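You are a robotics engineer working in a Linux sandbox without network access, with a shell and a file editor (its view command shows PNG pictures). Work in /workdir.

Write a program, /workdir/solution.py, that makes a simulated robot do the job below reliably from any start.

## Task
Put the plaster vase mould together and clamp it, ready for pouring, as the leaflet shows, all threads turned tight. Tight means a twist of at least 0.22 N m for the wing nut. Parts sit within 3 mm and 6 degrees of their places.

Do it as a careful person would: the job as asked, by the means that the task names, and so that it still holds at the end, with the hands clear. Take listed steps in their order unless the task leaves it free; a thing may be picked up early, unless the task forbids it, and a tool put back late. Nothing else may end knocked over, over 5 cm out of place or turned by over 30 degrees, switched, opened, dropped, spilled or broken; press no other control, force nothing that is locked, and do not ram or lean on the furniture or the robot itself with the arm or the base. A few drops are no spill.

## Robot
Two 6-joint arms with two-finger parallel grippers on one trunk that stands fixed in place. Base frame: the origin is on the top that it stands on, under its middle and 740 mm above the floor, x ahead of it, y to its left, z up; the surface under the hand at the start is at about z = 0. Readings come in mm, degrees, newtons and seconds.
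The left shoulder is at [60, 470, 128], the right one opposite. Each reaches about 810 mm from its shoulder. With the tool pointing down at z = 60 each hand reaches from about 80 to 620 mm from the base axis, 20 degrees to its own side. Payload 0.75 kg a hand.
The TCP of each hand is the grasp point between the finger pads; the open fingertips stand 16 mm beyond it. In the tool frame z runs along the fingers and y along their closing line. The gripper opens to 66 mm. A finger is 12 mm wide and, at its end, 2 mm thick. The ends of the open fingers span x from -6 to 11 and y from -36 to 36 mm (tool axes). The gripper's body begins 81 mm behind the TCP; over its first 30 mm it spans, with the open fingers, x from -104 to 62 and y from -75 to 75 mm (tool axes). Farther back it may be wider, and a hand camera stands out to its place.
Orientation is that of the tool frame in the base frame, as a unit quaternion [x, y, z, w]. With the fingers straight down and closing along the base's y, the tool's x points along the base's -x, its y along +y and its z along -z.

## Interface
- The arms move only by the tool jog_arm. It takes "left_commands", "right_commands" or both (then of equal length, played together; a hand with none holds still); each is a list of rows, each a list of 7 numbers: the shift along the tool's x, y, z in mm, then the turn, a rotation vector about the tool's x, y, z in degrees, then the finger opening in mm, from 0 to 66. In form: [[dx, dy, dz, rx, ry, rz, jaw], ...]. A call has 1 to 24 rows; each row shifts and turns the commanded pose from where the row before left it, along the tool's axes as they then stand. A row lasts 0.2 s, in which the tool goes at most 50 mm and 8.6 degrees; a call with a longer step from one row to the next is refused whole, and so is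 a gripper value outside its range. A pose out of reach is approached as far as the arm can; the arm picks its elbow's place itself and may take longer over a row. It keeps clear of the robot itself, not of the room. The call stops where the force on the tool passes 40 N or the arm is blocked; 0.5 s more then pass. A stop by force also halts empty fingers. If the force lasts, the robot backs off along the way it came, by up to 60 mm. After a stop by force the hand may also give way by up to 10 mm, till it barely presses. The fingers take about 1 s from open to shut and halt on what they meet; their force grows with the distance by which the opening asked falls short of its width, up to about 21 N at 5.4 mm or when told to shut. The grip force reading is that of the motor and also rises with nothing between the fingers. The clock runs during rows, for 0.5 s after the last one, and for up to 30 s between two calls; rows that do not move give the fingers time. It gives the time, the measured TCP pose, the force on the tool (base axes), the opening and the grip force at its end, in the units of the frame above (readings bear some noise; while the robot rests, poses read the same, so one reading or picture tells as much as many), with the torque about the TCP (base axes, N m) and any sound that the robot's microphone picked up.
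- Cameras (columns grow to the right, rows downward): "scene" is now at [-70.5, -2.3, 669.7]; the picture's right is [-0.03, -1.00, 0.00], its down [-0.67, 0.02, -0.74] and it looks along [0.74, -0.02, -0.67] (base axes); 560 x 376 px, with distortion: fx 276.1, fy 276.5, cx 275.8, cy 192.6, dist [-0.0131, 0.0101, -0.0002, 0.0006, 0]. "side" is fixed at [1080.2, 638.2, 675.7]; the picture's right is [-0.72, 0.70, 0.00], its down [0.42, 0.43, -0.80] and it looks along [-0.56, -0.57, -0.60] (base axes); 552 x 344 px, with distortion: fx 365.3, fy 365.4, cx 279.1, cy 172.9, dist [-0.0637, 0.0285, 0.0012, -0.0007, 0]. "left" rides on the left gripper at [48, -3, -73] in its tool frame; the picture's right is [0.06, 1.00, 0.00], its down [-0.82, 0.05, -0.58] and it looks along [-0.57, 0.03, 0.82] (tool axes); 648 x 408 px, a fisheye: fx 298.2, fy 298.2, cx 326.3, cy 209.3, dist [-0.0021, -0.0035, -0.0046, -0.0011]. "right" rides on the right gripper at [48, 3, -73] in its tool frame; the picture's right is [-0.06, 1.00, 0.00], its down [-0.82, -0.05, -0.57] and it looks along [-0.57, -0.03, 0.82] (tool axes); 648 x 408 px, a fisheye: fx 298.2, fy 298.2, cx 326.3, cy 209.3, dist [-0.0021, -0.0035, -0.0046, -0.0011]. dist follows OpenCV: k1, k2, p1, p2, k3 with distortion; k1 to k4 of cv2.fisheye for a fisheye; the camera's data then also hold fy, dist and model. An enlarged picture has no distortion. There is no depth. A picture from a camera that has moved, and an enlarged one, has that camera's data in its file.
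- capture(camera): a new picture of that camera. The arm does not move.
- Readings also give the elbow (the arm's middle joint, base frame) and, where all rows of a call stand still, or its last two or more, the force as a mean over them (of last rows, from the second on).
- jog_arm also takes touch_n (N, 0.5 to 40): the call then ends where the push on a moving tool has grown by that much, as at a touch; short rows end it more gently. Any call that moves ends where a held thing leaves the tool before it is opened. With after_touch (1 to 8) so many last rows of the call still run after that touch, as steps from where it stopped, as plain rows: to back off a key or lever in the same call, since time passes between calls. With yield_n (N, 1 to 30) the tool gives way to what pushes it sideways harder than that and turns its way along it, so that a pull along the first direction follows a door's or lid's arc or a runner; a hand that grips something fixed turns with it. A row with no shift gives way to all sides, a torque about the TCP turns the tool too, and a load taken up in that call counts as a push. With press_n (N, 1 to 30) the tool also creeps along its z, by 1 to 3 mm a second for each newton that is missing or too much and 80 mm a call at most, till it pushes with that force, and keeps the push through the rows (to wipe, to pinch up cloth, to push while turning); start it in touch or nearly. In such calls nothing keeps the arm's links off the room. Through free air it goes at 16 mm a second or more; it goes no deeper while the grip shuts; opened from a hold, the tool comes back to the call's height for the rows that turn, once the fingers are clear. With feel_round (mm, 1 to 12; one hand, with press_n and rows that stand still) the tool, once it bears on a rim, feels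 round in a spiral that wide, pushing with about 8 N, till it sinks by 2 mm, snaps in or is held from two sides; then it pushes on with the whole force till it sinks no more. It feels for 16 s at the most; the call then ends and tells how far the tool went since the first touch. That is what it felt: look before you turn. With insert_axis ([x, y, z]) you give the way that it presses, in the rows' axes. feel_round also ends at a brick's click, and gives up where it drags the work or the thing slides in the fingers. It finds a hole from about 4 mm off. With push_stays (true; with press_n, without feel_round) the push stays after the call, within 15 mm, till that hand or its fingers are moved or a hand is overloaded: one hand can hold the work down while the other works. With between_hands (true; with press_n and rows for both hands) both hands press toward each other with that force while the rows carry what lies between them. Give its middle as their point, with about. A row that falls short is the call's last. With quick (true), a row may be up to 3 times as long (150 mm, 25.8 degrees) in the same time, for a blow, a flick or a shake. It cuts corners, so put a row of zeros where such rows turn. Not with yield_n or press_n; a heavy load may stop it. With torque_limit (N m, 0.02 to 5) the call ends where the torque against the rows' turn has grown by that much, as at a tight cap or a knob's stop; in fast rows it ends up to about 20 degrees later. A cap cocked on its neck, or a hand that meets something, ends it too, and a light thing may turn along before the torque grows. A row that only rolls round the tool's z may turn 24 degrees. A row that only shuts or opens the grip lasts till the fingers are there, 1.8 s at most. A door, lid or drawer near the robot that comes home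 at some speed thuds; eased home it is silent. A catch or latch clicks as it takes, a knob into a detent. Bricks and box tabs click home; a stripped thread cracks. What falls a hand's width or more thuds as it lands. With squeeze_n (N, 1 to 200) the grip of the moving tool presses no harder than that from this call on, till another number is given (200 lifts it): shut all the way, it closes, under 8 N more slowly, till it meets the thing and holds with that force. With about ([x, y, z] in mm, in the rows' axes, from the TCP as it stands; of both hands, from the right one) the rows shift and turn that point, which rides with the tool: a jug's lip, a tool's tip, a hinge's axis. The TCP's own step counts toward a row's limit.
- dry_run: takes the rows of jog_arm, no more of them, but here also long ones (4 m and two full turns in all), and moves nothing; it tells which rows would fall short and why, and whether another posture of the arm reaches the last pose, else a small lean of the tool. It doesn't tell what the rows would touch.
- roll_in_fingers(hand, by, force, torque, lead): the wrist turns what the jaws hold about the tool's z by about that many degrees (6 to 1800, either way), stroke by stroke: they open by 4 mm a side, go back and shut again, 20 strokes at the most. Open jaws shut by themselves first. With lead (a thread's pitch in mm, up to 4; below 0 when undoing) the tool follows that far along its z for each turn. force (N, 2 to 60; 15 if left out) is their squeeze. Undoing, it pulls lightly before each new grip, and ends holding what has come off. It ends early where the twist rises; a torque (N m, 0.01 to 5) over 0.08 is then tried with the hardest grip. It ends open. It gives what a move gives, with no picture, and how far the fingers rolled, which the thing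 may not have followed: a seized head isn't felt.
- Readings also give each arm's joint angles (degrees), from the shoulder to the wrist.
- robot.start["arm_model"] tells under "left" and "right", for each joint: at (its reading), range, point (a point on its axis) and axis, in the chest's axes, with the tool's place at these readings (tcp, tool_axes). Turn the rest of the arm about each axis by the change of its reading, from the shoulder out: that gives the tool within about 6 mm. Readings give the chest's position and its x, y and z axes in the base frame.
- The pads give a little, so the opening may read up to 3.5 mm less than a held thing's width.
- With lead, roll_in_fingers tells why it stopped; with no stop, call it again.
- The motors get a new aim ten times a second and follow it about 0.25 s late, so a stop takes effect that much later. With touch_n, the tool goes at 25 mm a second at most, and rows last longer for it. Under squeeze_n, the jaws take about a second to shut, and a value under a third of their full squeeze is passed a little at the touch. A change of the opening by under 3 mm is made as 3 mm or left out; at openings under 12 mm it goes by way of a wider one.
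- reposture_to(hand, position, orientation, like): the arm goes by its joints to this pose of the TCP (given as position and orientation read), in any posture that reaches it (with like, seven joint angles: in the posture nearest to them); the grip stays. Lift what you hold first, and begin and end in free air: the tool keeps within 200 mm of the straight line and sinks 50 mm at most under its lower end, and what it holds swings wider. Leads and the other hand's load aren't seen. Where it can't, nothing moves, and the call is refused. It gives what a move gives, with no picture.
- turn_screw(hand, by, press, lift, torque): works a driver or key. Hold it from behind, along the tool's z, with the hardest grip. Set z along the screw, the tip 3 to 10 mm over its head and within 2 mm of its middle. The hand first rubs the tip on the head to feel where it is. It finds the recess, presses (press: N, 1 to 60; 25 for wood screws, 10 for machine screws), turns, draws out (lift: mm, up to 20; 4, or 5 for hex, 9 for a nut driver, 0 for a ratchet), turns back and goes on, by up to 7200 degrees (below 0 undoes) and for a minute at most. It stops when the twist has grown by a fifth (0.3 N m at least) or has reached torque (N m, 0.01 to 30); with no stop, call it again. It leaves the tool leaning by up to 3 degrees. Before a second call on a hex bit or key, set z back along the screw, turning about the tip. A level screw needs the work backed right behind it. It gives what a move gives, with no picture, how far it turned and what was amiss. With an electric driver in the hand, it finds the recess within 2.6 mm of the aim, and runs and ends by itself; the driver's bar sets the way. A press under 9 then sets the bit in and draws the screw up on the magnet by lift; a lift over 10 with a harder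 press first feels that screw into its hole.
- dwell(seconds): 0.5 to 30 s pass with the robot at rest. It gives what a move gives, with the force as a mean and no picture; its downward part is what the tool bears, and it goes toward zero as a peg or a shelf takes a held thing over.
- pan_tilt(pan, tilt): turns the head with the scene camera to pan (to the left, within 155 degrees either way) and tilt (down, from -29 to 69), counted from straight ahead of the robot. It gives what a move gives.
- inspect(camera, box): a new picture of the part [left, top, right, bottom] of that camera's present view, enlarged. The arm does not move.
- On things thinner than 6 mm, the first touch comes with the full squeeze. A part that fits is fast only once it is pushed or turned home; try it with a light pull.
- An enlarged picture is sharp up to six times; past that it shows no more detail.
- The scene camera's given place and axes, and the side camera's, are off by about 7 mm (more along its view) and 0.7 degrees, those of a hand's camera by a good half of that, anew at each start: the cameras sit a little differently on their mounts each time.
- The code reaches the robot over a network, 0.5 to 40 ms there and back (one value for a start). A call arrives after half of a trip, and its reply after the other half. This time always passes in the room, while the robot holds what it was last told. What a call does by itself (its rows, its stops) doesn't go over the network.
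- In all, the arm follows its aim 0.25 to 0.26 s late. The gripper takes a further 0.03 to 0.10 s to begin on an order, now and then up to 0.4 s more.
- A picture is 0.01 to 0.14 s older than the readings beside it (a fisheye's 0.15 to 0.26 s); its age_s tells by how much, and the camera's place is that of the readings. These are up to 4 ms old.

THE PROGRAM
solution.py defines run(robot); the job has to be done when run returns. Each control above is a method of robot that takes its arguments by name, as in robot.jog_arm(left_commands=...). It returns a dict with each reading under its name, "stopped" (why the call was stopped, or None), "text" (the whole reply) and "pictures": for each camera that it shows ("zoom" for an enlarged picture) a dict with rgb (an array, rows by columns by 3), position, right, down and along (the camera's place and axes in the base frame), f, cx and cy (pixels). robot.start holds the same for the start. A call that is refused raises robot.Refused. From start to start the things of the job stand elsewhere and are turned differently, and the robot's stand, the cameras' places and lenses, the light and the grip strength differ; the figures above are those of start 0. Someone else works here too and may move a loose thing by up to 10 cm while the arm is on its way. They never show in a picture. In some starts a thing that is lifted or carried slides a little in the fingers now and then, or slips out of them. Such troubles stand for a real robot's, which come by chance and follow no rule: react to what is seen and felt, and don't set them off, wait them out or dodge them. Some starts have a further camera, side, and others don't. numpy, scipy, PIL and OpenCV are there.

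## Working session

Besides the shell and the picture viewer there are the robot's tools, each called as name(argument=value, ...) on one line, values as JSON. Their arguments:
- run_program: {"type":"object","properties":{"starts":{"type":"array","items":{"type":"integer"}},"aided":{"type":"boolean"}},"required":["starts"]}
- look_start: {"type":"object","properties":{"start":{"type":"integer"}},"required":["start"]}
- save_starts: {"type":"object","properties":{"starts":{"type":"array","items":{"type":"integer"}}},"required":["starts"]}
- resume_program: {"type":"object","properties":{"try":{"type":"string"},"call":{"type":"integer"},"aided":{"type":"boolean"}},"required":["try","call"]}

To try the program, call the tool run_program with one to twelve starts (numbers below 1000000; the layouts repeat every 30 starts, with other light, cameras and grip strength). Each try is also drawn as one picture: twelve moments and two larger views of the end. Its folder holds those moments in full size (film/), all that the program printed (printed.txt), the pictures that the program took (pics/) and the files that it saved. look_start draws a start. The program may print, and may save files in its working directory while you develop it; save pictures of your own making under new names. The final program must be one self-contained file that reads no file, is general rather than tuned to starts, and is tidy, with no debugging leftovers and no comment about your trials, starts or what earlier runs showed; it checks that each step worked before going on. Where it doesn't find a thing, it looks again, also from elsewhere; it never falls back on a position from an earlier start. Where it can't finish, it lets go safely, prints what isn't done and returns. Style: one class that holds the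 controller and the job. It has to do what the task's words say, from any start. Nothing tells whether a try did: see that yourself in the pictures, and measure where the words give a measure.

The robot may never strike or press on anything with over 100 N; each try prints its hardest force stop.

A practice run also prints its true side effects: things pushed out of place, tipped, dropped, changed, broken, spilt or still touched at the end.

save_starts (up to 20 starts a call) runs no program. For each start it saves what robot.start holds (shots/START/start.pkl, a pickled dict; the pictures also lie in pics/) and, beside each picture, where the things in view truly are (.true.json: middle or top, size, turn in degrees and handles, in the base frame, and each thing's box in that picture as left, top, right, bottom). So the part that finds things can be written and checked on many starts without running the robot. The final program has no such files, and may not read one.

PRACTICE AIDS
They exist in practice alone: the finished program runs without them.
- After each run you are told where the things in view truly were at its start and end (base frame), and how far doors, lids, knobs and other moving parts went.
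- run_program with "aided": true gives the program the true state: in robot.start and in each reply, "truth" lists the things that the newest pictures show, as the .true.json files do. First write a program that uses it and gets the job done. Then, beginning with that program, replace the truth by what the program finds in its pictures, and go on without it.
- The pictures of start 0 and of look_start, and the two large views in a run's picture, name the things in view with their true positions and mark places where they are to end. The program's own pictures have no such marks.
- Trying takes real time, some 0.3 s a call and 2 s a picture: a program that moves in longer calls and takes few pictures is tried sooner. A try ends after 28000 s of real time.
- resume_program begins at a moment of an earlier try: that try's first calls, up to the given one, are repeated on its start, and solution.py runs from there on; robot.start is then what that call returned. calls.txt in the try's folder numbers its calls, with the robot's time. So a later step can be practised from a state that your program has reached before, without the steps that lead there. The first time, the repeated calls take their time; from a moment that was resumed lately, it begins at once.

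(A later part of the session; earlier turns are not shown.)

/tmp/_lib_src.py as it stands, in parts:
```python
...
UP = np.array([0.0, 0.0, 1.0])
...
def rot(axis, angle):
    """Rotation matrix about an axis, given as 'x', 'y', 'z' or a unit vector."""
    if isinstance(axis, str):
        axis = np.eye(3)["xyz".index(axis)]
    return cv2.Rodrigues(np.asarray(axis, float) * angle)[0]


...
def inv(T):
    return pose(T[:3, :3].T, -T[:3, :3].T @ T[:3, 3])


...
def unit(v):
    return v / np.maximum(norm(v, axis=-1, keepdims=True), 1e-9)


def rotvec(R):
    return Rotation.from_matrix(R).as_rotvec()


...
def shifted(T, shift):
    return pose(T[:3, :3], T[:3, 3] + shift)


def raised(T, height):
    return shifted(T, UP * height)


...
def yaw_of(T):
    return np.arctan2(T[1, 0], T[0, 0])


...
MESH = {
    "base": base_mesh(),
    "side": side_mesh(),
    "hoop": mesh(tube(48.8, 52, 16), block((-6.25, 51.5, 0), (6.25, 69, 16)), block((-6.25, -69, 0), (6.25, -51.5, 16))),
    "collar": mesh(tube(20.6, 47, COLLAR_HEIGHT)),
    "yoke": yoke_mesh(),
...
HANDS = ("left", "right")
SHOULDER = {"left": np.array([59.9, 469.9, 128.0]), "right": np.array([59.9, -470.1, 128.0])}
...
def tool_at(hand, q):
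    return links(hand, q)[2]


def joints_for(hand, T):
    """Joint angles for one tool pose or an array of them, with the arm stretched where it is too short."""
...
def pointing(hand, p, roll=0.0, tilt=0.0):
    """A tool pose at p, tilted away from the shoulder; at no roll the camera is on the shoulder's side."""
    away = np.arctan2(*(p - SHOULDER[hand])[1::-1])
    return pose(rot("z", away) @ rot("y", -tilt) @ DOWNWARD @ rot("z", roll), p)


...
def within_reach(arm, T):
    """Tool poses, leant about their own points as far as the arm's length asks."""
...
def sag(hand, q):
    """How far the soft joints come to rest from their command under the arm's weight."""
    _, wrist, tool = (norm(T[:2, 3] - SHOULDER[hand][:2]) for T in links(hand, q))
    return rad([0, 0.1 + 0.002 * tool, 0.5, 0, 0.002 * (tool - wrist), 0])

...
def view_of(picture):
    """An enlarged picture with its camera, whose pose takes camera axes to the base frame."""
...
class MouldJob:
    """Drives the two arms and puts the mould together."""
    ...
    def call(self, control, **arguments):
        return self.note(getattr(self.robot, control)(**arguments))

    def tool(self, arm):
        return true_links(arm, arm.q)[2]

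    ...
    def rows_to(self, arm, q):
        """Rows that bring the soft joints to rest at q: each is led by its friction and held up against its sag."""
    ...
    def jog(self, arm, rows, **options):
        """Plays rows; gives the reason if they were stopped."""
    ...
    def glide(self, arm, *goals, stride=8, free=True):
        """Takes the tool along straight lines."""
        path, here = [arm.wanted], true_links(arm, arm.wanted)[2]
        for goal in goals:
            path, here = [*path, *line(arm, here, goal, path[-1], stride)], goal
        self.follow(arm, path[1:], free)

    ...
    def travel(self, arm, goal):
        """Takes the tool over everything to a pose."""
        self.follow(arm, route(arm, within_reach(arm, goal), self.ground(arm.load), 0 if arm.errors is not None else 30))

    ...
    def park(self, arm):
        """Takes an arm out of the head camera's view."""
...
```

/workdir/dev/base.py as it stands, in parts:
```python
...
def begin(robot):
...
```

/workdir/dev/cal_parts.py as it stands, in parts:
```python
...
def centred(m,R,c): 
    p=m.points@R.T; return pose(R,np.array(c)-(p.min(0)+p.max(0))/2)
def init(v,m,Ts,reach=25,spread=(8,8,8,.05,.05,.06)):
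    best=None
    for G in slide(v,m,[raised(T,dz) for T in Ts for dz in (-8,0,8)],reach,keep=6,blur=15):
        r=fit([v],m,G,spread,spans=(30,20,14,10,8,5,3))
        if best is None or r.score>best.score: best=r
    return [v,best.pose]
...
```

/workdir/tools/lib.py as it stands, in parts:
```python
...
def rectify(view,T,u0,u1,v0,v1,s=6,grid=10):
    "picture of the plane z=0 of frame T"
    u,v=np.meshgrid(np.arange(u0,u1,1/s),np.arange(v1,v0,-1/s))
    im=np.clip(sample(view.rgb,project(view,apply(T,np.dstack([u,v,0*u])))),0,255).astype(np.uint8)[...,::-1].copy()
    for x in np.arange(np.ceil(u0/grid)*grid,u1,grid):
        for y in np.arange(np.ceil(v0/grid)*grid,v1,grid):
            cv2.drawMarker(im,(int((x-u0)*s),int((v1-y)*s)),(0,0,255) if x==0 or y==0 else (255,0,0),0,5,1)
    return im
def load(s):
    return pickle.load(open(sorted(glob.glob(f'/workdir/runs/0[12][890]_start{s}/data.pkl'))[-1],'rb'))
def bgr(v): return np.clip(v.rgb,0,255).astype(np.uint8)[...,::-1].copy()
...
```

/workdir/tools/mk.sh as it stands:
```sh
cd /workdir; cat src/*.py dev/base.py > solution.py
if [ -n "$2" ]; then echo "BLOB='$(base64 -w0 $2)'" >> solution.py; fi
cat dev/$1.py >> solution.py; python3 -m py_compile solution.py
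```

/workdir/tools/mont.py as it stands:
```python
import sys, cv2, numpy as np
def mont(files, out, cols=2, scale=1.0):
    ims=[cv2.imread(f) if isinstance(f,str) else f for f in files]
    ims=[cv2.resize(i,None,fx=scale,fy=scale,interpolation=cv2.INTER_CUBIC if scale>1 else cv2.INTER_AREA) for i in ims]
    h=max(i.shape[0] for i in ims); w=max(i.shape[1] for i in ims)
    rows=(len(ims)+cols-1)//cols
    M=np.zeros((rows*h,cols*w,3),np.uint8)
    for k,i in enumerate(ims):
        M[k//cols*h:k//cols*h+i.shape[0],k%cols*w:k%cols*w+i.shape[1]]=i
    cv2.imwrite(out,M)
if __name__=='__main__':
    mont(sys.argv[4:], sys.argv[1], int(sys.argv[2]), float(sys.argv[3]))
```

```bash
cd /workdir && cat > /tmp/a.py <<'E'
import sys; sys.path.insert(0,'/workdir/tools')
from lib import *
L=pickle.load(open('runs/027_start7/log.pkl','rb'))
R=[l for l in L if l[0]=='ramp']
c0=R[0][1]
for l in R[:60]:
    e=np.array(l[4])-SHOULDER['right']
    w=np.degrees(np.arctan2(e[1],e[0])); s=np.degrees(np.arctan2(np.hypot(*e[:2]),e[2])-np.arctan2(59.55,300))
    print(np.degrees(l[1]-c0).round(2), l[3], f'{w:.2f} {s:.2f} {norm(e):.2f}', np.delete(l[5],2), np.degrees(l[2]).round(2))
E
python3 /tmp/a.py
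```

```text
[0. 0. 0. 0. 0. 0.] [390.4, -59.2, 201.2] 52.08 25.33 306.25 [52.2 25.3 60.6 -2.6 80.9 17.5] [52.16 25.4  60.41 -2.59 80.99 17.45]
[0.02 0.08 0.06 0.02 0.03 0.04] [391.2, -58.3, 201.3] 52.08 25.33 306.25 [52.2 25.3 60.6 -2.6 80.6 17.5] [52.15 25.44 60.37 -2.59 80.69 17.44]
[0.05 0.16 0.12 0.04 0.06 0.07] [391.8, -57.5, 201.6] 52.08 25.33 306.25 [52.2 25.3 60.6 -2.6 80.3 17.6] [52.15 25.44 60.36 -2.59 80.4  17.54]
[0.08 0.24 0.18 0.07 0.09 0.1 ] [391.5, -58.0, 200.2] 52.18 25.48 305.60 [52.2 25.4 60.6 -2.6 80.5 17.6] [52.14 25.52 60.44 -2.59 80.53 17.54]
[0.1  0.32 0.24 0.09 0.12 0.14] [391.3, -57.7, 200.1] 52.18 25.48 305.60 [52.2 25.5 60.6 -2.6 80.5 17.6] [52.18 25.63 60.26 -2.59 80.7  17.57]
[0.12 0.4  0.3  0.11 0.15 0.17] [391.3, -57.7, 200.0] 52.18 25.48 305.60 [52.2 25.5 60.6 -2.6 80.5 17.6] [52.18 25.63 60.29 -2.59 80.68 17.57]
[0.15 0.48 0.36 0.13 0.18 0.21] [391.1, -58.1, 197.5] 52.02 25.80 305.49 [52.2 25.7 60.6 -2.6 80.6 17.6] [52.17 25.74 60.55 -2.59 80.61 17.57]
[0.18 0.56 0.42 0.15 0.21 0.25] [391.3, -57.1, 197.6] 52.02 25.80 305.49 [52.2 25.7 60.6 -2.5 80.4 17.6] [52.18 25.79 60.47 -2.5  80.44 17.58]
[0.2  0.64 0.48 0.18 0.24 0.28] [390.1, -57.8, 195.3] 52.21 25.91 306.21 [52.2 25.9 60.6 -2.3 80.8 17.6] [52.16 25.95 60.56 -2.29 80.79 17.56]
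[0.22 0.72 0.54 0.2  0.27 0.31] [390.3, -57.5, 195.3] 52.21 25.91 306.21 [52.2 25.9 60.6 -2.3 80.7 17.6] [52.17 25.95 60.57 -2.29 80.68 17.57]
[0.25 0.8  0.6  0.22 0.3  0.35] [390.0, -57.6, 193.3] 52.13 26.26 305.98 [52.2 26.1 60.7 -2.3 80.8 17.7] [52.19 26.2  60.49 -2.3  80.91 17.68]
[0.28 0.88 0.66 0.24 0.33 0.39] [389.4, -58.2, 190.0] 52.16 26.59 306.23 [52.2 26.4 60.7 -2.3 81.1 17.8] [52.2  26.46 60.62 -2.3  81.12 17.8 ]
[0.3  0.96 0.72 0.26 0.36 0.42] [388.9, -58.4, 189.9] 52.16 26.59 306.23 [52.2 26.4 60.6 -2.2 81.3 17.8] [52.19 26.43 60.68 -2.2  81.2  17.8 ]
[0.32 1.04 0.78 0.29 0.39 0.46] [389.0, -58.2, 188.6] 52.16 26.59 306.23 [52.2 26.6 60.6 -2.2 81.3 17.8] [52.2  26.64 60.56 -2.2  81.3  17.8 ]
[0.35 1.12 0.84 0.31 0.42 0.49] [389.6, -57.5, 188.7] 52.16 26.59 306.23 [52.2 26.6 60.7 -2.2 81.  17.8] [52.19 26.69 60.47 -2.2  81.13 17.79]
[0.38 1.2  0.9  0.33 0.45 0.52] [389.1, -58.2, 188.1] 52.16 26.59 306.23 [52.2 26.6 60.7 -2.3 81.2 17.8] [52.23 26.64 60.64 -2.31 81.21 17.83]
[0.4  1.28 0.96 0.35 0.48 0.56] [389.3, -58.4, 187.5] 52.29 26.78 305.86 [52.2 26.7 60.7 -2.3 81.2 17.8] [52.2  26.71 60.63 -2.3  81.25 17.8 ]
[0.42 1.36 1.02 0.37 0.51 0.6 ] [389.2, -58.8, 186.8] 52.29 26.78 305.86 [52.2 26.7 60.8 -2.4 81.2 17.9] [52.22 26.7  60.78 -2.4  81.22 17.92]
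[0.45 1.44 1.08 0.4  0.54 0.63] [389.0, -58.8, 186.5] 52.29 26.78 305.86 [52.2 26.7 60.8 -2.4 81.3 17.9] [52.24 26.75 60.74 -2.41 81.31 17.94]
[0.48 1.52 1.14 0.42 0.57 0.66] [388.1, -59.3, 182.3] 52.24 27.06 306.02 [52.3 27.1 60.8 -2.3 81.7 17.9] [52.24 27.15 60.79 -2.29 81.66 17.84]
[0.5  1.6  1.2  0.44 0.6  0.7 ] [388.1, -59.1, 182.2] 52.24 27.06 306.02 [52.3 27.1 60.8 -2.3 81.7 18. ] [52.25 27.19 60.74 -2.29 81.66 17.95]
[0.52 1.68 1.26 0.46 0.63 0.73] [388.2, -58.7, 181.7] 52.24 27.06 306.02 [52.3 27.1 60.9 -2.3 81.4 18. ] [52.27 27.11 61.   -2.3  81.29 17.97]
[0.55 1.76 1.32 0.48 0.66 0.77] [387.9, -58.7, 180.6] 52.24 27.06 306.02 [52.3 27.2 61.  -2.2 81.5 18. ] [52.26 27.31 60.84 -2.19 81.55 17.96]
[0.58 1.84 1.38 0.51 0.69 0.81] [387.0, -59.6, 178.0] 52.18 27.42 306.04 [52.3 27.5 60.9 -2.2 82.  18. ] [52.28 27.57 60.83 -2.2  82.   17.98]
[0.6  1.92 1.44 0.53 0.72 0.84] [387.2, -58.9, 178.0] 52.18 27.42 306.04 [52.3 27.5 61.  -2.2 81.8 18.1] [52.31 27.65 60.7  -2.2  81.94 18.1 ]
[0.58 1.84 1.38 0.51 0.69 0.81] [387.1, -58.9, 177.9] 52.18 27.42 306.04 [52.3 27.5 61.  -2.2 81.7 18.1] [52.32 27.55 60.9  -2.2  81.75 18.12]
[0.55 1.76 1.32 0.48 0.66 0.77] [387.1, -58.8, 177.8] 52.18 27.42 306.04 [52.3 27.5 61.  -2.2 81.7 18.1] [52.33 27.57 60.89 -2.2  81.74 18.12]
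[0.52 1.68 1.26 0.46 0.63 0.73] [387.4, -58.0, 177.9] 52.43 27.57 306.51 [52.3 27.5 61.  -2.1 81.5 18.1] [52.31 27.6  60.84 -2.1  81.56 18.11]
[0.5  1.6  1.2  0.44 0.6  0.7 ] [387.2, -58.1, 177.9] 52.43 27.57 306.51 [52.3 27.5 61.  -2.1 81.5 18.1] [52.33 27.55 60.92 -2.1  81.53 18.12]
[0.48 1.52 1.14 0.42 0.57 0.66] [386.9, -58.4, 177.8] 52.43 27.57 306.51 [52.3 27.5 61.  -2.1 81.7 18.1] [52.33 27.62 60.81 -2.11 81.78 18.13]
[0.45 1.44 1.08 0.4  0.54 0.63] [387.1, -58.1, 178.0] 52.43 27.57 306.51 [52.4 27.5 61.  -2.1 81.6 18.1] [52.33 27.62 60.78 -2.09 81.7  18.02]
[0.42 1.36 1.02 0.37 0.51 0.6 ] [387.9, -57.0, 178.1] 52.43 27.57 306.51 [52.4 27.5 60.9 -2.1 81.2 18.1] [52.33 27.53 60.96 -2.09 81.1  18.03]
[0.4  1.28 0.96 0.35 0.48 0.56] [387.5, -57.4, 178.1] 52.43 27.57 306.51 [52.4 27.5 60.9 -2.1 81.4 18.1] [52.34 27.56 60.89 -2.09 81.35 18.04]
[0.38 1.2  0.9  0.33 0.45 0.52] [387.3, -58.1, 178.5] 52.43 27.57 306.51 [52.4 27.5 60.9 -2.1 81.6 18.1] [52.31 27.57 60.78 -2.08 81.65 18.01]
[0.35 1.12 0.84 0.31 0.42 0.49] [387.4, -57.3, 178.5] 52.43 27.57 306.51 [52.4 27.5 60.9 -2.1 81.4 18.1] [52.36 27.57 60.8  -2.09 81.43 18.06]
[0.32 1.04 0.78 0.29 0.39 0.46] [387.6, -57.1, 178.7] 52.43 27.57 306.51 [52.4 27.5 60.9 -2.1 81.3 18.1] [52.35 27.56 60.79 -2.09 81.35 18.05]
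[0.3  0.96 0.72 0.26 0.36 0.42] [387.6, -57.0, 178.9] 52.43 27.57 306.51 [52.4 27.5 60.8 -2.1 81.3 18.1] [52.36 27.49 60.87 -2.09 81.23 18.06]
[0.28 0.88 0.66 0.24 0.33 0.38] [389.0, -57.4, 179.2] 52.20 27.45 306.01 [52.4 27.5 60.9 -2.4 81.1 18.1] [52.32 27.54 60.75 -2.38 81.2  18.02]
[0.25 0.8  0.6  0.22 0.3  0.35] [388.8, -57.5, 180.0] 52.20 27.45 306.01 [52.4 27.5 60.7 -2.4 81.4 18.1] [52.33 27.58 60.52 -2.39 81.49 18.03]
[0.22 0.72 0.54 0.2  0.27 0.31] [389.1, -57.1, 180.4] 52.20 27.45 306.01 [52.4 27.4 60.7 -2.4 81.2 18.1] [52.33 27.46 60.69 -2.39 81.15 18.04]
[0.2  0.64 0.48 0.18 0.24 0.28] [389.4, -56.3, 181.8] 52.46 27.35 305.59 [52.4 27.3 60.7 -2.4 80.9 18.1] [52.36 27.33 60.68 -2.39 80.89 18.06]
[0.18 0.56 0.42 0.15 0.21 0.25] [389.2, -56.6, 182.0] 52.46 27.35 305.59 [52.4 27.3 60.7 -2.4 81.  18.1] [52.36 27.33 60.63 -2.39 81.04 18.06]
[0.15 0.48 0.36 0.13 0.18 0.21] [390.2, -55.8, 185.5] 52.51 27.02 305.74 [52.4 27.  60.7 -2.4 80.5 18.1] [52.32 26.99 60.62 -2.38 80.58 18.02]
[0.12 0.4  0.3  0.11 0.15 0.17] [390.3, -55.7, 185.8] 52.51 26.91 306.53 [52.4 26.9 60.7 -2.4 80.5 18.1] [52.32 26.94 60.66 -2.38 80.5  18.02]
[0.1  0.32 0.24 0.09 0.12 0.14] [389.7, -56.5, 186.1] 52.51 26.91 306.53 [52.4 26.9 60.6 -2.4 81.  18.1] [52.32 27.04 60.39 -2.38 81.07 18.02]
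[0.08 0.24 0.18 0.07 0.09 0.1 ] [389.7, -56.4, 188.1] 52.51 26.91 306.53 [52.4 26.9 60.2 -2.4 81.3 18.1] [52.33 27.   60.09 -2.39 81.31 18.03]
[0.05 0.16 0.12 0.04 0.06 0.07] [391.3, -54.4, 189.8] 52.33 26.77 305.95 [52.3 26.8 60.3 -2.4 80.4 18.1] [52.33 26.89 60.06 -2.41 80.55 18.12]
[0.02 0.08 0.06 0.02 0.03 0.03] [391.3, -54.5, 189.9] 52.33 26.77 305.95 [52.3 26.7 60.2 -2.4 80.5 18.1] [52.32 26.78 60.23 -2.41 80.39 18.13]
[ 0. -0.  0. -0.  0.  0.] [390.4, -55.8, 190.1] 52.33 26.77 305.95 [52.3 26.7 60.2 -2.4 81.  18. ] [52.31 26.82 60.06 -2.4  81.02 18.01]
[-0.02 -0.08 -0.06 -0.02 -0.03 -0.04] [391.0, -56.1, 190.2] 52.33 26.77 305.95 [52.3 26.7 60.2 -2.6 80.9 18. ] [52.32 26.77 60.14 -2.6  80.89 18.02]
[-0.05 -0.16 -0.12 -0.04 -0.06 -0.07] [391.6, -55.3, 193.5] 52.39 26.43 305.80 [52.3 26.4 60.2 -2.6 80.5 18. ] [52.32 26.47 60.11 -2.6  80.53 18.02]
[-0.08 -0.24 -0.18 -0.07 -0.09 -0.1 ] [391.7, -55.4, 193.8] 52.39 26.43 305.80 [52.3 26.4 60.2 -2.6 80.6 17.9] [52.3  26.55 59.89 -2.6  80.75 17.89]
[-0.1  -0.32 -0.24 -0.09 -0.12 -0.14] [392.0, -56.3, 194.7] 52.39 26.43 305.80 [52.2 26.4 60.  -2.6 80.8 17.8] [52.22 26.44 59.91 -2.6  80.86 17.82]
[-0.12 -0.4  -0.3  -0.11 -0.15 -0.18] [392.5, -56.6, 194.9] 52.39 26.43 305.80 [52.2 26.4 60.  -2.8 80.8 17.8] [52.23 26.46 59.84 -2.81 80.9  17.83]
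[-0.15 -0.48 -0.36 -0.13 -0.18 -0.21] [393.3, -55.5, 197.5] 52.19 26.21 305.90 [52.2 26.1 60.  -2.8 80.3 17.8] [52.23 26.15 59.96 -2.81 80.29 17.84]
[-0.18 -0.56 -0.42 -0.15 -0.21 -0.25] [393.5, -55.6, 197.7] 52.19 26.21 305.90 [52.2 26.1 60.  -2.8 80.3 17.7] [52.21 26.17 59.9  -2.8  80.33 17.71]
[-0.2  -0.64 -0.48 -0.18 -0.24 -0.28] [392.9, -56.3, 198.8] 52.19 26.21 305.90 [52.2 26.1 59.7 -2.8 80.7 17.7] [52.21 26.04 59.87 -2.8  80.58 17.72]
[-0.22 -0.72 -0.54 -0.2  -0.27 -0.31] [394.3, -54.8, 201.9] 52.23 25.92 306.10 [52.2 25.8 59.8 -2.8 80.  17.7] [52.19 25.84 59.76 -2.8  80.   17.69]
[-0.25 -0.8  -0.6  -0.22 -0.3  -0.35] [394.1, -55.2, 201.9] 52.23 25.92 306.10 [52.2 25.8 59.8 -2.8 80.2 17.7] [52.18 25.9  59.62 -2.79 80.27 17.68]
[-0.28 -0.88 -0.66 -0.24 -0.33 -0.39] [394.8, -56.4, 201.9] 52.11 25.79 305.59 [52.1 25.8 59.8 -2.8 80.3 17.5] [52.04 25.86 59.67 -2.78 80.37 17.43]
```

```bash
cd /workdir && cat > dev/t9.py <<'E'
def run(robot):
    job=begin(robot); arm=job.arms[1]; arm.jaw=40.
    job.travel(arm,pointing('right',np.array([400,-60,200.]),0.3,rad(15)))
    c0=joints_for('right',arm.aim)
    def show(tag):
        r=job.reply; print(tag,f'{job.clock:.1f}',r['right_position'],np.delete(r['right_joint angles'],2))
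    def go(cs,tag):
        rows=[]
        for c in cs:
            aim=tool_at('right',c); d=inv(arm.aim)@aim; arm.aim=aim
            rows.append([*d[:3,3].tolist(),*np.degrees(rotvec(d[:3,:3])).tolist(),40])
        job.jog(arm,rows); show(tag)
    for k in range(6): job.call('dwell',seconds=.5+.03*k); show('dwell')
    for k in range(6): go([c0],'zero')
    for k in range(8): go([c0+rad([0,0,0,0,0.001*k,0])],'tiny')
    for k in range(10):
        go([c0+rad([0,0,0,0,0.15*k,0])],f'pitch{0.15*k:.2f}'); job.call('dwell',seconds=.5); show('    ')
E
sh tools/mk.sh t9
```

```text
(no output)
```

run_program(starts=[7], aided=true)

```text
start 7: the program ran to its end; ended at 165 s after 105 calls; force stops 0; side effects: none; picture: runs/028_start7/film.png
truly, at the start (base frame, mm): mould base middle [401.0, 14.0, 81.0], turned -105.0 degrees; plaster mould side middle [359.0, -247.0, 50.0], turned -55.0 degrees; plaster mould side middle [479.0, -173.0, 50.0], turned -109.0 degrees; plaster mould side middle [389.0, -329.0, 50.0], turned -71.0 degrees; plaster mould side middle [479.0, -323.0, 50.0], turned -36.0 degrees; mould hoop middle [555.0, 256.0, 20.0], turned -93.0 degrees; plaster mould collar middle [596.0, 449.0, 21.0], turned -44.0 degrees; wooden yoke middle [327.0, 328.0, 29.0], turned 91.0 degrees; slip funnel middle [410.0, 404.0, 41.0], turned 91.0 degrees; wing nut middle [637.0, 42.0, 8.0], turned 132.0 degrees; wing nut middle [399.0, 182.0, 21.0], turned -173.0 degrees; vase mould leaflet middle [161.0, 85.0, 133.0], turned 92.0 degrees; mould ware board middle [458.0, 60.0, 16.0], turned 91.0 degrees
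truly, at the end (base frame, mm): mould base middle [401.0, 14.0, 81.0], turned -105.0 degrees; plaster mould side middle [359.0, -247.0, 50.0], turned -55.0 degrees; plaster mould side middle [479.0, -173.0, 50.0], turned -109.0 degrees; plaster mould side middle [389.0, -329.0, 50.0], turned -71.0 degrees; plaster mould side middle [479.0, -323.0, 50.0], turned -36.0 degrees; mould hoop middle [555.0, 256.0, 20.0], turned -93.0 degrees; plaster mould collar middle [596.0, 449.0, 21.0], turned -44.0 degrees; wooden yoke middle [327.0, 328.0, 29.0], turned 91.0 degrees; slip funnel middle [410.0, 404.0, 41.0], turned 91.0 degrees; wing nut middle [637.0, 42.0, 8.0], turned 132.0 degrees; wing nut middle [399.0, 182.0, 21.0], turned -173.0 degrees; mould ware board middle [458.0, 60.0, 16.0], turned 91.0 degrees; vase mould leaflet middle [161.0, 85.0, 133.0], turned 92.0 degrees
7, 201.5] [51.7 25.1 60.8 -2.8 80.8 17.1]
dwell 135.2 [393.9, -62.7, 201.5] [51.7 25.1 60.8 -2.8 80.8 17.1]
dwell 136.2 [393.9, -62.6, 201.6] [51.7 25.1 60.8 -2.8 80.8 17.1]
dwell 137.5 [394.0, -62.5, 201.6] [51.7 25.1 60.7 -2.8 80.8 17.1]
zero 138.2 [394.0, -62.4, 201.7] [51.7 25.2 60.7 -2.8 80.8 17.1]
zero 138.9 [394.0, -62.4, 201.7] [51.7 25.2 60.7 -2.8 80.8 17.1]
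zero 139.6 [394.1, -62.3, 201.7] [51.7 25.2 60.7 -2.8 80.8 17.1]
zero 140.3 [394.1, -62.3, 201.8] [51.7 25.2 60.7 -2.8 80.8 17.1]
zero 141.0 [394.1, -62.2, 201.8] [51.7 25.2 60.6 -2.8 80.8 17.1]
zero 141.8 [394.1, -62.2, 201.8] [51.7 25.2 60.6 -2.8 80.8 17.1]
tiny 142.5 [394.2, -62.0, 201.8] [51.7 25.2 60.6 -2.8 80.8 17.1]
tiny 143.2 [394.2, -62.0, 201.8] [51.7 25.2 60.6 -2.8 80.8 17.2]
tiny 143.9 [394.2, -61.9, 201.8] [51.7 25.2 60.6 -2.8 80.8 17.2]
tiny 144.6 [394.2, -61.9, 201.8] [51.7 25.2 60.6 -2.8 80.8 17.2]
tiny 145.3 [394.2, -61.8, 201.8] [51.7 25.2 60.6 -2.8 80.8 17.2]
tiny 146.0 [394.3, -61.8, 201.8] [51.7 25.2 60.6 -2.8 80.8 17.2]
tiny 146.7 [394.3, -61.8, 201.8] [51.8 25.2 60.6 -2.8 80.8 17.2]
tiny 147.5 [394.3, -61.7, 201.8] [51.8 25.2 60.6 -2.8 80.8 17.2]
pitch0.00 148.2 [394.3, -61.7, 201.8] [51.8 25.3 60.5 -2.8 80.8 17.2]
     149.2 [394.3, -61.7, 201.8] [51.8 25.3 60.5 -2.8 80.8 17.2]
pitch0.15 149.9 [394.3, -61.6, 201.9] [51.8 25.3 60.5 -2.8 80.8 17.2]
     150.9 [394.4, -61.6, 201.9] [51.8 25.3 60.5 -2.8 80.8 17.2]
pitch0.30 151.6 [394.4, -61.5, 201.9] [51.8 25.3 60.5 -2.8 80.8 17.2]
     152.6 [394.4, -61.5, 201.9] [51.8 25.3 60.5 -2.8 80.8 17.2]
pitch0.45 153.3 [393.1, -62.5, 201.8] [51.8 25.3 60.4 -2.7 81.4 17.2]
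     154.3 [393.1, -62.5, 201.9] [51.8 25.3 60.3 -2.7 81.4 17.2]
pitch0.60 155.0 [393.1, -62.4, 201.9] [51.8 25.3 60.3 -2.7 81.4 17.2]
     156.0 [393.2, -62.4, 201.9] [51.8 25.3 60.3 -2.7 81.4 17.2]
pitch0.75 156.8 [393.2, -62.4, 201.9] [51.7 25.4 60.3 -2.7 81.4 17.2]
     157.8 [393.3, -62.4, 201.9] [51.7 25.4 60.3 -2.7 81.4 17.2]
pitch0.90 158.5 [393.4, -62.3, 201.9] [51.7 25.4 60.3 -2.7 81.3 17.2]
     159.5 [393.4, -62.3, 201.8] [51.7 25.4 60.3 -2.7 81.3 17.2]
pitch1.05 160.2 [392.4, -63.1, 201.6] [51.7 25.4 60.3 -2.6 81.6 17.2]
     161.2 [392.6, -63.2, 201.6] [51.7 25.4 60.3 -2.6 81.7 17.2]
pitch1.20 161.9 [392.6, -63.2, 201.6] [51.7 25.4 60.3 -2.6 81.7 17.2]
     162.9 [392.7, -63.2, 201.6] [51.7 25.4 60.3 -2.6 81.7 17.2]
pitch1.35 163.6 [392.7, -63.2, 201.6] [51.7 25.4 60.3 -2.6 81.6 17.2]
     164.6 [392.7, -63.3, 201.5] [51.7 25.4 60.3 -2.6 81.6 17.2]
```

```bash
cd /workdir && cat runs/028_start7/printed.txt | head -30; sed -n 58,68p runs/028_start7/calls.txt | cut -c1-150; cat > dev/t9.py <<'E'
def run(robot):
    job=begin(robot); rnd=np.random.default_rng(1); log=[]
    def follow(self, arm, path, free=True):
        start = arm.wanted.copy()
        self.jog(arm, [row for q in [*path, path[-1]] for row in self.rows_to(arm, q)])
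        log.append((arm.hand,joints_for(arm.hand,arm.aim),arm.q.copy(),arm.way.copy(),arm.wanted-start,arm.wanted.copy(),self.tag))
        short = np.clip(arm.wanted - arm.q, -0.02, 0.02) * (arm.wanted != start)
        arm.drift += G*short; arm.wanted=arm.wanted-short
    MouldJob.follow=follow
    for arm in job.arms:
        arm.jaw=40.; s=np.sign(SHOULDER[arm.hand][1]); arm.band=rad([.3,.6,.35,.2,.25,.35])
        for G in (0.3,0.7):
            E=[]
            for n in range(8):
                goal=pointing(arm.hand,np.array([rnd.uniform(350,480),s*rnd.uniform(30,200),175.]),rnd.uniform(-1,1),rad(rnd.uniform(0,25)))
                goal=within_reach(arm,raised(goal,30)); goal=raised(goal,-30); job.tag='travel'
                job.travel(arm,shifted(goal,(rnd.normal()*3,rnd.normal()*3,22))); e=[]
                for z in (14,9,4,0):
                    job.tag=z; job.glide(arm,raised(goal,z),stride=4)
                    d=job.tool(arm)[:3,3]-raised(goal,z)[:3,3]; r=unit((goal[:3,3]-SHOULDER[arm.hand])*(1,1,0))
                    e+=[d@r,d@np.cross(UP,r),d[2]]
                E.append(e)
            E=np.array(E); print(arm.hand,G,'\n mean',E.mean(0),'\n rms ',np.sqrt((E**2).mean(0)))
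        job.park(arm)
    pickle.dump(log,open('log.pkl','wb'))
E
sh tools/mk.sh t9 runs/028_start7/cp_cal.pkl
```

```text
   v1 base score 0.79 share 0.90 moved [-19.1  16.3 -13.5   3.3   0.5  -1.3]
   v2 base score 0.78 share 0.97 moved [ 4.5  0.6  2.6  0.1 -0.7  0.5]
   v3 base score 0.74 share 0.96 moved [-2.4  0.8 -0.   0.2  0.2 -0.5]
   v4 base score 0.75 share 0.85 moved [-0.4 -0.3  0.1 -0.1 -0.   0.1]
   v5 base score 0.76 share 0.92 moved [ 0.5 -0.6  0.8 -0.   0.   0.2]
   v6 base score 0.80 share 0.83 moved [-16.9 -10.5 -11.5  -2.7   0.    3.1]
   v7 base score 0.81 share 0.97 moved [ 2.1 -0.1  2.3  0.1 -0.1 -0.5]
   v8 base score 0.78 share 0.98 moved [-0.8  0.2  0.3 -0.3  0.1  0.1]
   v9 base score 0.76 share 0.83 moved [ 1.4 -0.8 -0.2  0.  -0.2 -0.2]
   v10 base score 0.74 share 0.98 moved [-0.2 -0.   0.5 -0.1  0.2 -0.2]
CHECKPOINT cal call 63
dwell 131.9 [393.7, -62.9, 201.3] [51.7 25.1 60.9 -2.8 80.8 17.1]
dwell 132.9 [393.7, -62.8, 201.4] [51.7 25.1 60.9 -2.8 80.8 17.1]
dwell 134.0 [393.8, -62.7, 201.5] [51.7 25.1 60.8 -2.8 80.8 17.1]
dwell 135.2 [393.9, -62.7, 201.5] [51.7 25.1 60.8 -2.8 80.8 17.1]
dwell 136.2 [393.9, -62.6, 201.6] [51.7 25.1 60.8 -2.8 80.8 17.1]
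dwell 137.5 [394.0, -62.5, 201.6] [51.7 25.1 60.7 -2.8 80.8 17.1]
zero 138.2 [394.0, -62.4, 201.7] [51.7 25.2 60.7 -2.8 80.8 17.1]
zero 138.9 [394.0, -62.4, 201.7] [51.7 25.2 60.7 -2.8 80.8 17.1]
zero 139.6 [394.1, -62.3, 201.7] [51.7 25.2 60.7 -2.8 80.8 17.1]
zero 140.3 [394.1, -62.3, 201.8] [51.7 25.2 60.7 -2.8 80.8 17.1]
zero 141.0 [394.1, -62.2, 201.8] [51.7 25.2 60.6 -2.8 80.8 17.1]
zero 141.8 [394.1, -62.2, 201.8] [51.7 25.2 60.6 -2.8 80.8 17.1]
tiny 142.5 [394.2, -62.0, 201.8] [51.7 25.2 60.6 -2.8 80.8 17.1]
tiny 143.2 [394.2, -62.0, 201.8] [51.7 25.2 60.6 -2.8 80.8 17.2]
tiny 143.9 [394.2, -61.9, 201.8] [51.7 25.2 60.6 -2.8 80.8 17.2]
tiny 144.6 [394.2, -61.9, 201.8] [51.7 25.2 60.6 -2.8 80.8 17.2]
tiny 145.3 [394.2, -61.8, 201.8] [51.7 25.2 60.6 -2.8 80.8 17.2]
tiny 146.0 [394.3, -61.8, 201.8] [51.7 25.2 60.6 -2.8 80.8 17.2]
tiny 146.7 [394.3, -61.8, 201.8] [51.8 25.2 60.6 -2.8 80.8 17.2]
58 110.5 s jog_arm
59 114.2 s jog_arm
60 115.2 s dwell
61 115.2 s inspect
62 120.8 s jog_arm
63 123.2 s jog_arm
64 129.0 s jog_arm
65 130.9 s jog_arm
66 131.9 s dwell
67 132.9 s dwell
68 134.0 s dwell
```

resume_program(try="028_start7", call=63, aided=true)

```text
start 7: the program ran to its end; ended at 392 s after 165 calls; force stops 0; side effects: none; picture: runs/029_start7/film.png
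truly, at the start (base frame, mm): mould base middle [401.0, 14.0, 81.0], turned -105.0 degrees; plaster mould side middle [359.0, -247.0, 50.0], turned -55.0 degrees; plaster mould side middle [479.0, -173.0, 50.0], turned -109.0 degrees; plaster mould side middle [389.0, -329.0, 50.0], turned -71.0 degrees; plaster mould side middle [479.0, -323.0, 50.0], turned -36.0 degrees; mould hoop middle [555.0, 256.0, 20.0], turned -93.0 degrees; plaster mould collar middle [596.0, 449.0, 21.0], turned -44.0 degrees; wooden yoke middle [327.0, 328.0, 29.0], turned 91.0 degrees; slip funnel middle [410.0, 404.0, 41.0], turned 91.0 degrees; wing nut middle [637.0, 42.0, 8.0], turned 132.0 degrees; wing nut middle [399.0, 182.0, 21.0], turned -173.0 degrees; vase mould leaflet middle [161.0, 85.0, 133.0], turned 92.0 degrees; mould ware board middle [458.0, 60.0, 16.0], turned 91.0 degrees
truly, at the end (base frame, mm): mould base middle [401.0, 14.0, 81.0], turned -105.0 degrees; plaster mould side middle [359.0, -247.0, 50.0], turned -55.0 degrees; plaster mould side middle [479.0, -173.0, 50.0], turned -109.0 degrees; plaster mould side middle [389.0, -329.0, 50.0], turned -71.0 degrees; plaster mould side middle [479.0, -323.0, 50.0], turned -36.0 degrees; mould hoop middle [555.0, 256.0, 20.0], turned -93.0 degrees; plaster mould collar middle [596.0, 449.0, 21.0], turned -44.0 degrees; wooden yoke middle [327.0, 328.0, 29.0], turned 91.0 degrees; slip funnel middle [410.0, 404.0, 41.0], turned 91.0 degrees; wing nut middle [637.0, 42.0, 8.0], turned 132.0 degrees; wing nut middle [399.0, 182.0, 21.0], turned -173.0 degrees
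left 0.3 
 mean [ 0.1 -0.4 -0.2  0.1  0.  -0.2  0.   0.1 -0.  -0.1  0.1 -0.2] 
 rms  [0.4 0.9 2.1 0.3 0.5 1.  0.3 0.5 0.7 0.6 0.7 1. ]
left 0.7 
 mean [ 1.  -0.4 -0.2  0.2 -0.1  0.5  0.2  0.3  0.3 -0.  -0.1  0.1] 
 rms  [1.3 0.9 0.7 0.5 0.7 1.1 0.5 0.8 0.7 0.5 0.9 0.8]
right 0.3 
 mean [ 0.6 -0.2  0.5  0.4 -0.3 -0.1  0.4  0.1  0.4  0.4  0.4  0.1] 
 rms  [0.9 1.2 2.2 0.6 1.2 1.5 0.6 0.9 1.  0.5 1.  1.2]
right 0.7 
 mean [ 0.6 -0.3  0.6  0.5 -0.3  0.2 -0.   0.2  0.3  0.3  0.   0.1] 
 rms  [1.3 0.7 2.4 0.7 0.6 1.3 0.9 0.7 1.6 0.5 1.  1.8]
```

```bash
cd /workdir && cat > /tmp/a.py <<'E'
import sys; sys.path.insert(0,'/workdir/tools')
from lib import *
L=pickle.load(open('runs/029_start7/log.pkl','rb'))
for hand in HANDS:
  for tags in (['travel'],[14],[9,4,0]):
    R=[l for l in L if l[0]==hand and l[6] in tags]
    lag=np.degrees([l[1]-(l[2]-sag(hand,l[2])) for l in R]); way=np.array([l[3] for l in R]); mv=np.array([l[4]!=0 for l in R])
    s=''
    for j in range(6):
        p=lag[mv[:,j]&(way[:,j]>0),j]; m=lag[mv[:,j]&(way[:,j]<0),j]
        f=lambda v:f'{v.mean():.2f}±{v.std():.2f}({len(v)})' if len(v) else '-'
        s+=f' | {f(p)} {f(m)}'
    print(hand,tags,s)
E
python3 /tmp/a.py
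```

```text
left ['travel']  | 0.33±0.13(7) -0.17±0.12(9) | 0.76±0.18(10) -0.43±0.14(6) | 0.34±0.16(6) -0.47±0.36(10) | 0.00±0.10(8) -0.05±0.09(5) | -0.04±0.27(11) -0.29±0.13(5) | 0.45±0.07(8) -0.35±0.21(8)
left [14]  | 0.50±0.09(6) -0.18±0.10(7) | 0.73±0.12(8) -0.69±0.14(7) | 0.41±0.26(16) - | 0.02±0.12(4) -0.22±0.17(7) | - -0.35±0.23(16) | 0.67±0.09(4) -0.18±0.15(7)
left [9, 4, 0]  | 0.42±0.05(13) -0.19±0.10(8) | 0.76±0.11(30) -0.55±0.25(16) | 0.34±0.29(49) - | 0.19±0.16(8) -0.18±0.11(11) | 0.03±0.00(1) -0.25±0.30(48) | 0.47±0.18(6) -0.21±0.00(1)
right ['travel']  | 0.27±0.06(8) -0.31±0.11(8) | 0.60±0.31(8) -0.87±0.19(8) | 0.51±0.30(8) -0.53±0.58(8) | -0.06±0.11(2) -0.01±0.11(7) | 0.05±0.33(8) -0.14±0.18(8) | 0.46±0.10(8) -0.44±0.21(8)
right [14]  | 0.45±0.11(5) -0.35±0.08(9) | 0.57±0.12(8) -1.04±0.37(6) | 0.62±0.47(14) -0.31±0.10(2) | 0.11±0.16(6) -0.17±0.01(2) | - -0.21±0.31(16) | 0.42±0.16(6) -0.28±0.14(5)
right [9, 4, 0]  | 0.37±0.08(18) -0.37±0.09(11) | 0.58±0.16(19) -0.89±0.25(19) | 0.50±0.28(49) - | 0.20±0.14(10) -0.06±0.07(4) | 0.24±0.00(1) -0.12±0.23(48) | 0.32±0.22(5) -0.38±0.08(4)
```

```bash
cd /workdir && cat dev/cal_parts.py | head -70; ls runs/017_start0 | head -50; ls view pics | head -40
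```

```text
import sys; sys.path.insert(0,'/workdir/tools'); sys.path.insert(0,'/workdir/dev')
from lib import *
def side(P):
    g=P.get; rings=[]
    u=np.linspace(-1,1,13); fl=np.abs(np.sin((u+1)*1.5*np.pi))
    for z,R,r in ((0,g('R0'),g('r0')),(g('zl')-8,g('R0'),g('r1')),(g('zl'),g('R0'),g('r2')),(g('zl')+.01,g('R1'),g('r2')),(g('zl')+12,g('R1'),g('r3')),(70-g('ch'),g('R1'),g('r4')),(70,g('R2'),g('r5'))):
        rings.append(np.vstack([arc(R,z,u*(np.pi/4-g('gap')/R)),arc(r+g('fl')*fl,z,-u*(np.pi/4-g('gap')/r))]))
    pcs=[loft(rings),lathe([(g('s0'),70),(g('s1'),76)],12,(g('sr'),0,0))]
    for s in (-1,1):
        a=rad(s*g('ka')); pcs.append(lathe([(g('k0')-.3,-.05),(g('k0'),-.04)],16,(g('kr')*np.cos(a),g('kr')*np.sin(a),0),caps=False))
    return mesh(*pcs)
PS=dict(R0=51,R1=48,R2=46.5,zl=34,ch=3,r0=22,r1=25,r2=26,r3=24,r4=21,r5=21,fl=1.5,gap=.2,s0=5,s1=3,sr=36,ka=23,kr=39,k0=5.7)
def nut(P):
    g=P.get
    w=prism([(g('a0'),g('a1')),(g('b0'),g('b1')),(g('c0'),g('c1')),(g('d0'),g('d1')),(g('e0'),g('e1')),((g('e0')+g('a0'))/2,(g('e1')+g('a1'))/2)],-g('t'),g('t'))
    return mesh(lathe([(g('R'),0),(g('R'),g('H'))],24),lathe([(g('r')+.1,g('H')+.04),(g('r'),g('H')+.05)],16,caps=False),lathe([(g('r'),-.05),(g('r')+.1,-.04)],16,caps=False),*[placed(pose(rot('z',a)@rot('x',np.pi/2)),w) for a in (0,np.pi)])
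PN=dict(R=8.5,H=10,r=4.3,t=1.75,a0=7,a1=2,b0=18,b1=9,c0=21,c1=20,d0=15,d1=22,e0=6.5,e1=10)
def hoop(P):
    g=P.get
    pcs=[lathe([(g('r'),0),(g('R'),0),(g('R'),g('H')),(g('r'),g('H')),(g('r'),0)],48,caps=False)]
    for a in (0,np.pi): pcs.append(placed(yawed(a),block((-g('w'),g('R')-.5,g('l0')),(g('w'),g('L'),g('l1')))))
    return mesh(*pcs)
PH=dict(r=48.5,R=52,H=14,w=6,L=69,l0=0,l1=16)
def collar(P):
    g=P.get
    pcs=[lathe([(g('r'),0),(g('R'),0),(g('R'),g('H')),(g('r'),g('H')),(g('r'),0)],48,caps=False)]
    return mesh(*pcs)
PC=dict(r=20,R=47,H=18)
def funnel(P):
    g=P.get
    return mesh(lathe([(g('r0')-2,0),(g('r0'),0),(g('r1'),g('z1')),(g('r2'),g('z2')),(g('r3'),g('z3')),(27,54),(g('ri'),54),(g('r3')-2.5,g('z3')),(g('r1')-2,g('z1')),(g('r0')-2,0)],32,caps=False))
PF=dict(r0=9,r1=9,z1=14,r2=13,z2=16,r3=27,z3=44,ri=24.5)
def yoke(P):
    g=P.get; c=g('c'); d=g('d')
    pcs=[prism([(-95,-22+d),(-95+c,-22),(95-c,-22),(95,-22+d),(95,22-d),(95-c,22),(-95+c,22),(-95,22-d)],0,10)]
    for x,r in ((0,g('r')),(-g('x'),g('h')),(g('x'),g('h'))): pcs.append(lathe([(r+.1,10.04),(r,10.05)],16,(x,0,0),caps=False))
    return mesh(*pcs)
PY=dict(c=8,d=8,r=11,h=5,x=78)
def centred(m,R,c): 
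    p=m.points@R.T; return pose(R,np.array(c)-(p.min(0)+p.max(0))/2)
def init(v,m,Ts,reach=25,spread=(8,8,8,.05,.05,.06)):
    best=None
    for G in slide(v,m,[raised(T,dz) for T in Ts for dz in (-8,0,8)],reach,keep=6,blur=15):
        r=fit([v],m,G,spread,spans=(30,20,14,10,8,5,3))
        if best is None or r.score>best.score: best=r
    return [v,best.pose]
if __name__=='__main__':
    D=[p for s in (3,9) for p in pickle.load(open(f'runs/010_start{s}/data.pkl','rb'))['pics']]
    V=lambda i:view_of(D[i]['pic']); ims=[]; res={}
    def do(name,mk,P,groups,fixed=()):
        m=mk(P); obs=[init(V(i),m,[centred(m,R,c) for R in Rs]) for ids,Rs,c in groups for i in ids]
        for sp in (20,12,6,4): calib(mk,P,[n for n in P if n not in fixed],obs,span=sp,iters=6,verbose=sp==4,spread=(3,3,3,.02,.02,.02))
        m=mk(P); ims.extend(draw(v,[(m,T)]) for v,T in obs[::max(1,len(obs)//4)][:4]); res[name]=(P,obs)
    Z=lambda a:rot('z',rad(a))
    do('side',side,PS,[(range(7),[Z(-99)],(395,-422,50)),(range(23,29),[Z(a)@rot('y',-np.pi/2) for a in (-1,179)],(226,-340,18))],('R0',))
    do('nut',nut,PN,[(range(7,11),[Z(90)],(405,225,23)),([29],[Z(-161)@rot('x',a) for a in (-np.pi/2,np.pi/2)],(315,60,21))],('R',))
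    do('hoop',hoop,PH,[(range(11,14),[Z(138)],(575,173,20)),(range(30,33),[Z(90)],(533,151,20))],('R',))
    do('collar',collar,PC,[(range(14,17),[Z(24)],(526,371,21)),(range(33,36),[Z(131)],(549,340,21))],('R',))
    do('funnel',funnel,PF,[(range(17,20),[Z(0)],(415,315,41)),(range(36,39),[Z(0)],(418,296,41))])
    do('yoke',yoke,PY,[(range(20,23),[Z(90)],(330,240,29)),(range(39,42),[Z(90)],(333,221,29))])
    mont(ims,'view/a.png',6,0.5); pickle.dump(res,open('/tmp/parts.pkl','wb'))
calls.txt
data.pkl
film
film.png
pics
printed.txt
solution.py
pics:

view:
a.png
b.png
base.png
nut.png
rest.png
side.png
side0.png
side1.png
```

```bash
cd /workdir && cat > /tmp/a.py <<'E'
import sys; sys.path.insert(0,'/workdir/tools')
from lib import *
P,obs=pickle.load(open('/tmp/parts.pkl','rb'))['collar']
ims=[bgr(v) for v,T in obs[:3]]+[bgr(obs[3][0])]
ims=[cv2.resize(i,(600,600*i.shape[0]//i.shape[1])) for i in ims]
rs=[rectify(v,raised(T,18),-60,60,-60,60,5,1000) for v,T in [obs[k] for k in (0,1,3,4)]]
mont(ims[:2]+ims[3:]+rs[:3],'view/a.png',3,0.8)
print([np.degrees(yaw_of(T)) for v,T in obs])
E
python3 /tmp/a.py
```

```text
Traceback (most recent call last):
  File "/tmp/a.py", line 3, in <module>
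    P,obs=pickle.load(open('/tmp/parts.pkl','rb'))['collar']
                      ~~~~^^^^^^^^^^^^^^^^^^^^^^^
FileNotFoundError: [Errno 2] No such file or directory: '/tmp/parts.pkl'
```

View /workdir/view/a.png

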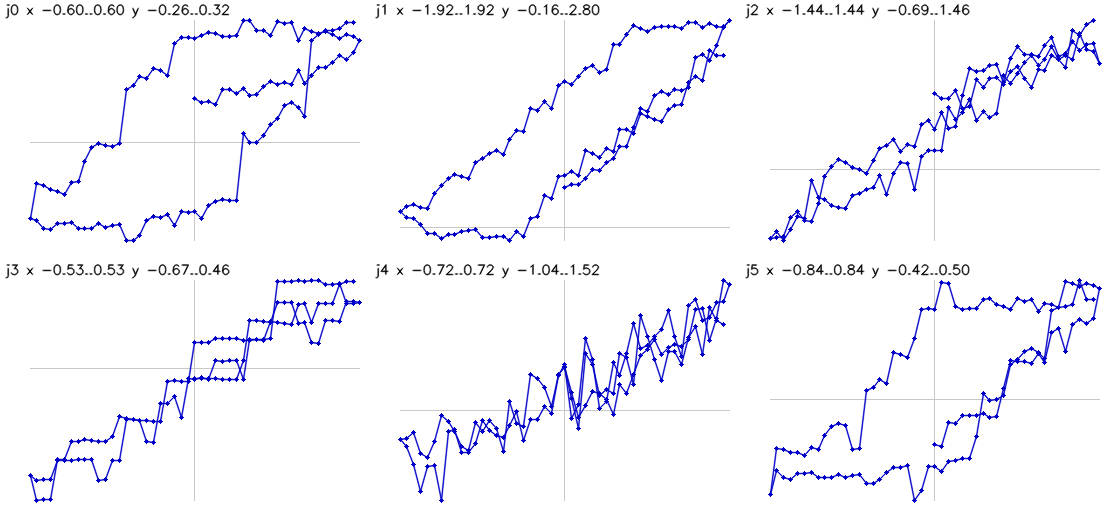

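```bash
cd /workdir && cat > /tmp/a.py <<'E'
import sys; sys.path.insert(0,'/workdir/tools'); sys.path.insert(0,'/workdir/dev')
from cal_parts import *
D=[p for s in (3,9) for p in pickle.load(open(f'runs/010_start{s}/data.pkl','rb'))['pics']]
m=MESH['collar']; ims=[];rs=[]
for i,a,c in ((14,24,(526,371,21)),(15,24,(526,371,21)),(33,131,(549,340,21))):
    v,T=init(view_of(D[i]['pic']),m,[centred(m,rot('z',rad(a)),c)])
    ims.append(cv2.resize(bgr(v),(480,480*v.size[1]//v.size[0]))); rs.append(rectify(v,raised(T,18),-60,60,-60,60,4,1000)); print(np.degrees(yaw_of(T)))
mont(ims+rs,'view/a.png',3,1)
E
python3 /tmp/a.py
```

```text
25.909106655749085
25.89698895731878
130.5237334871448
```

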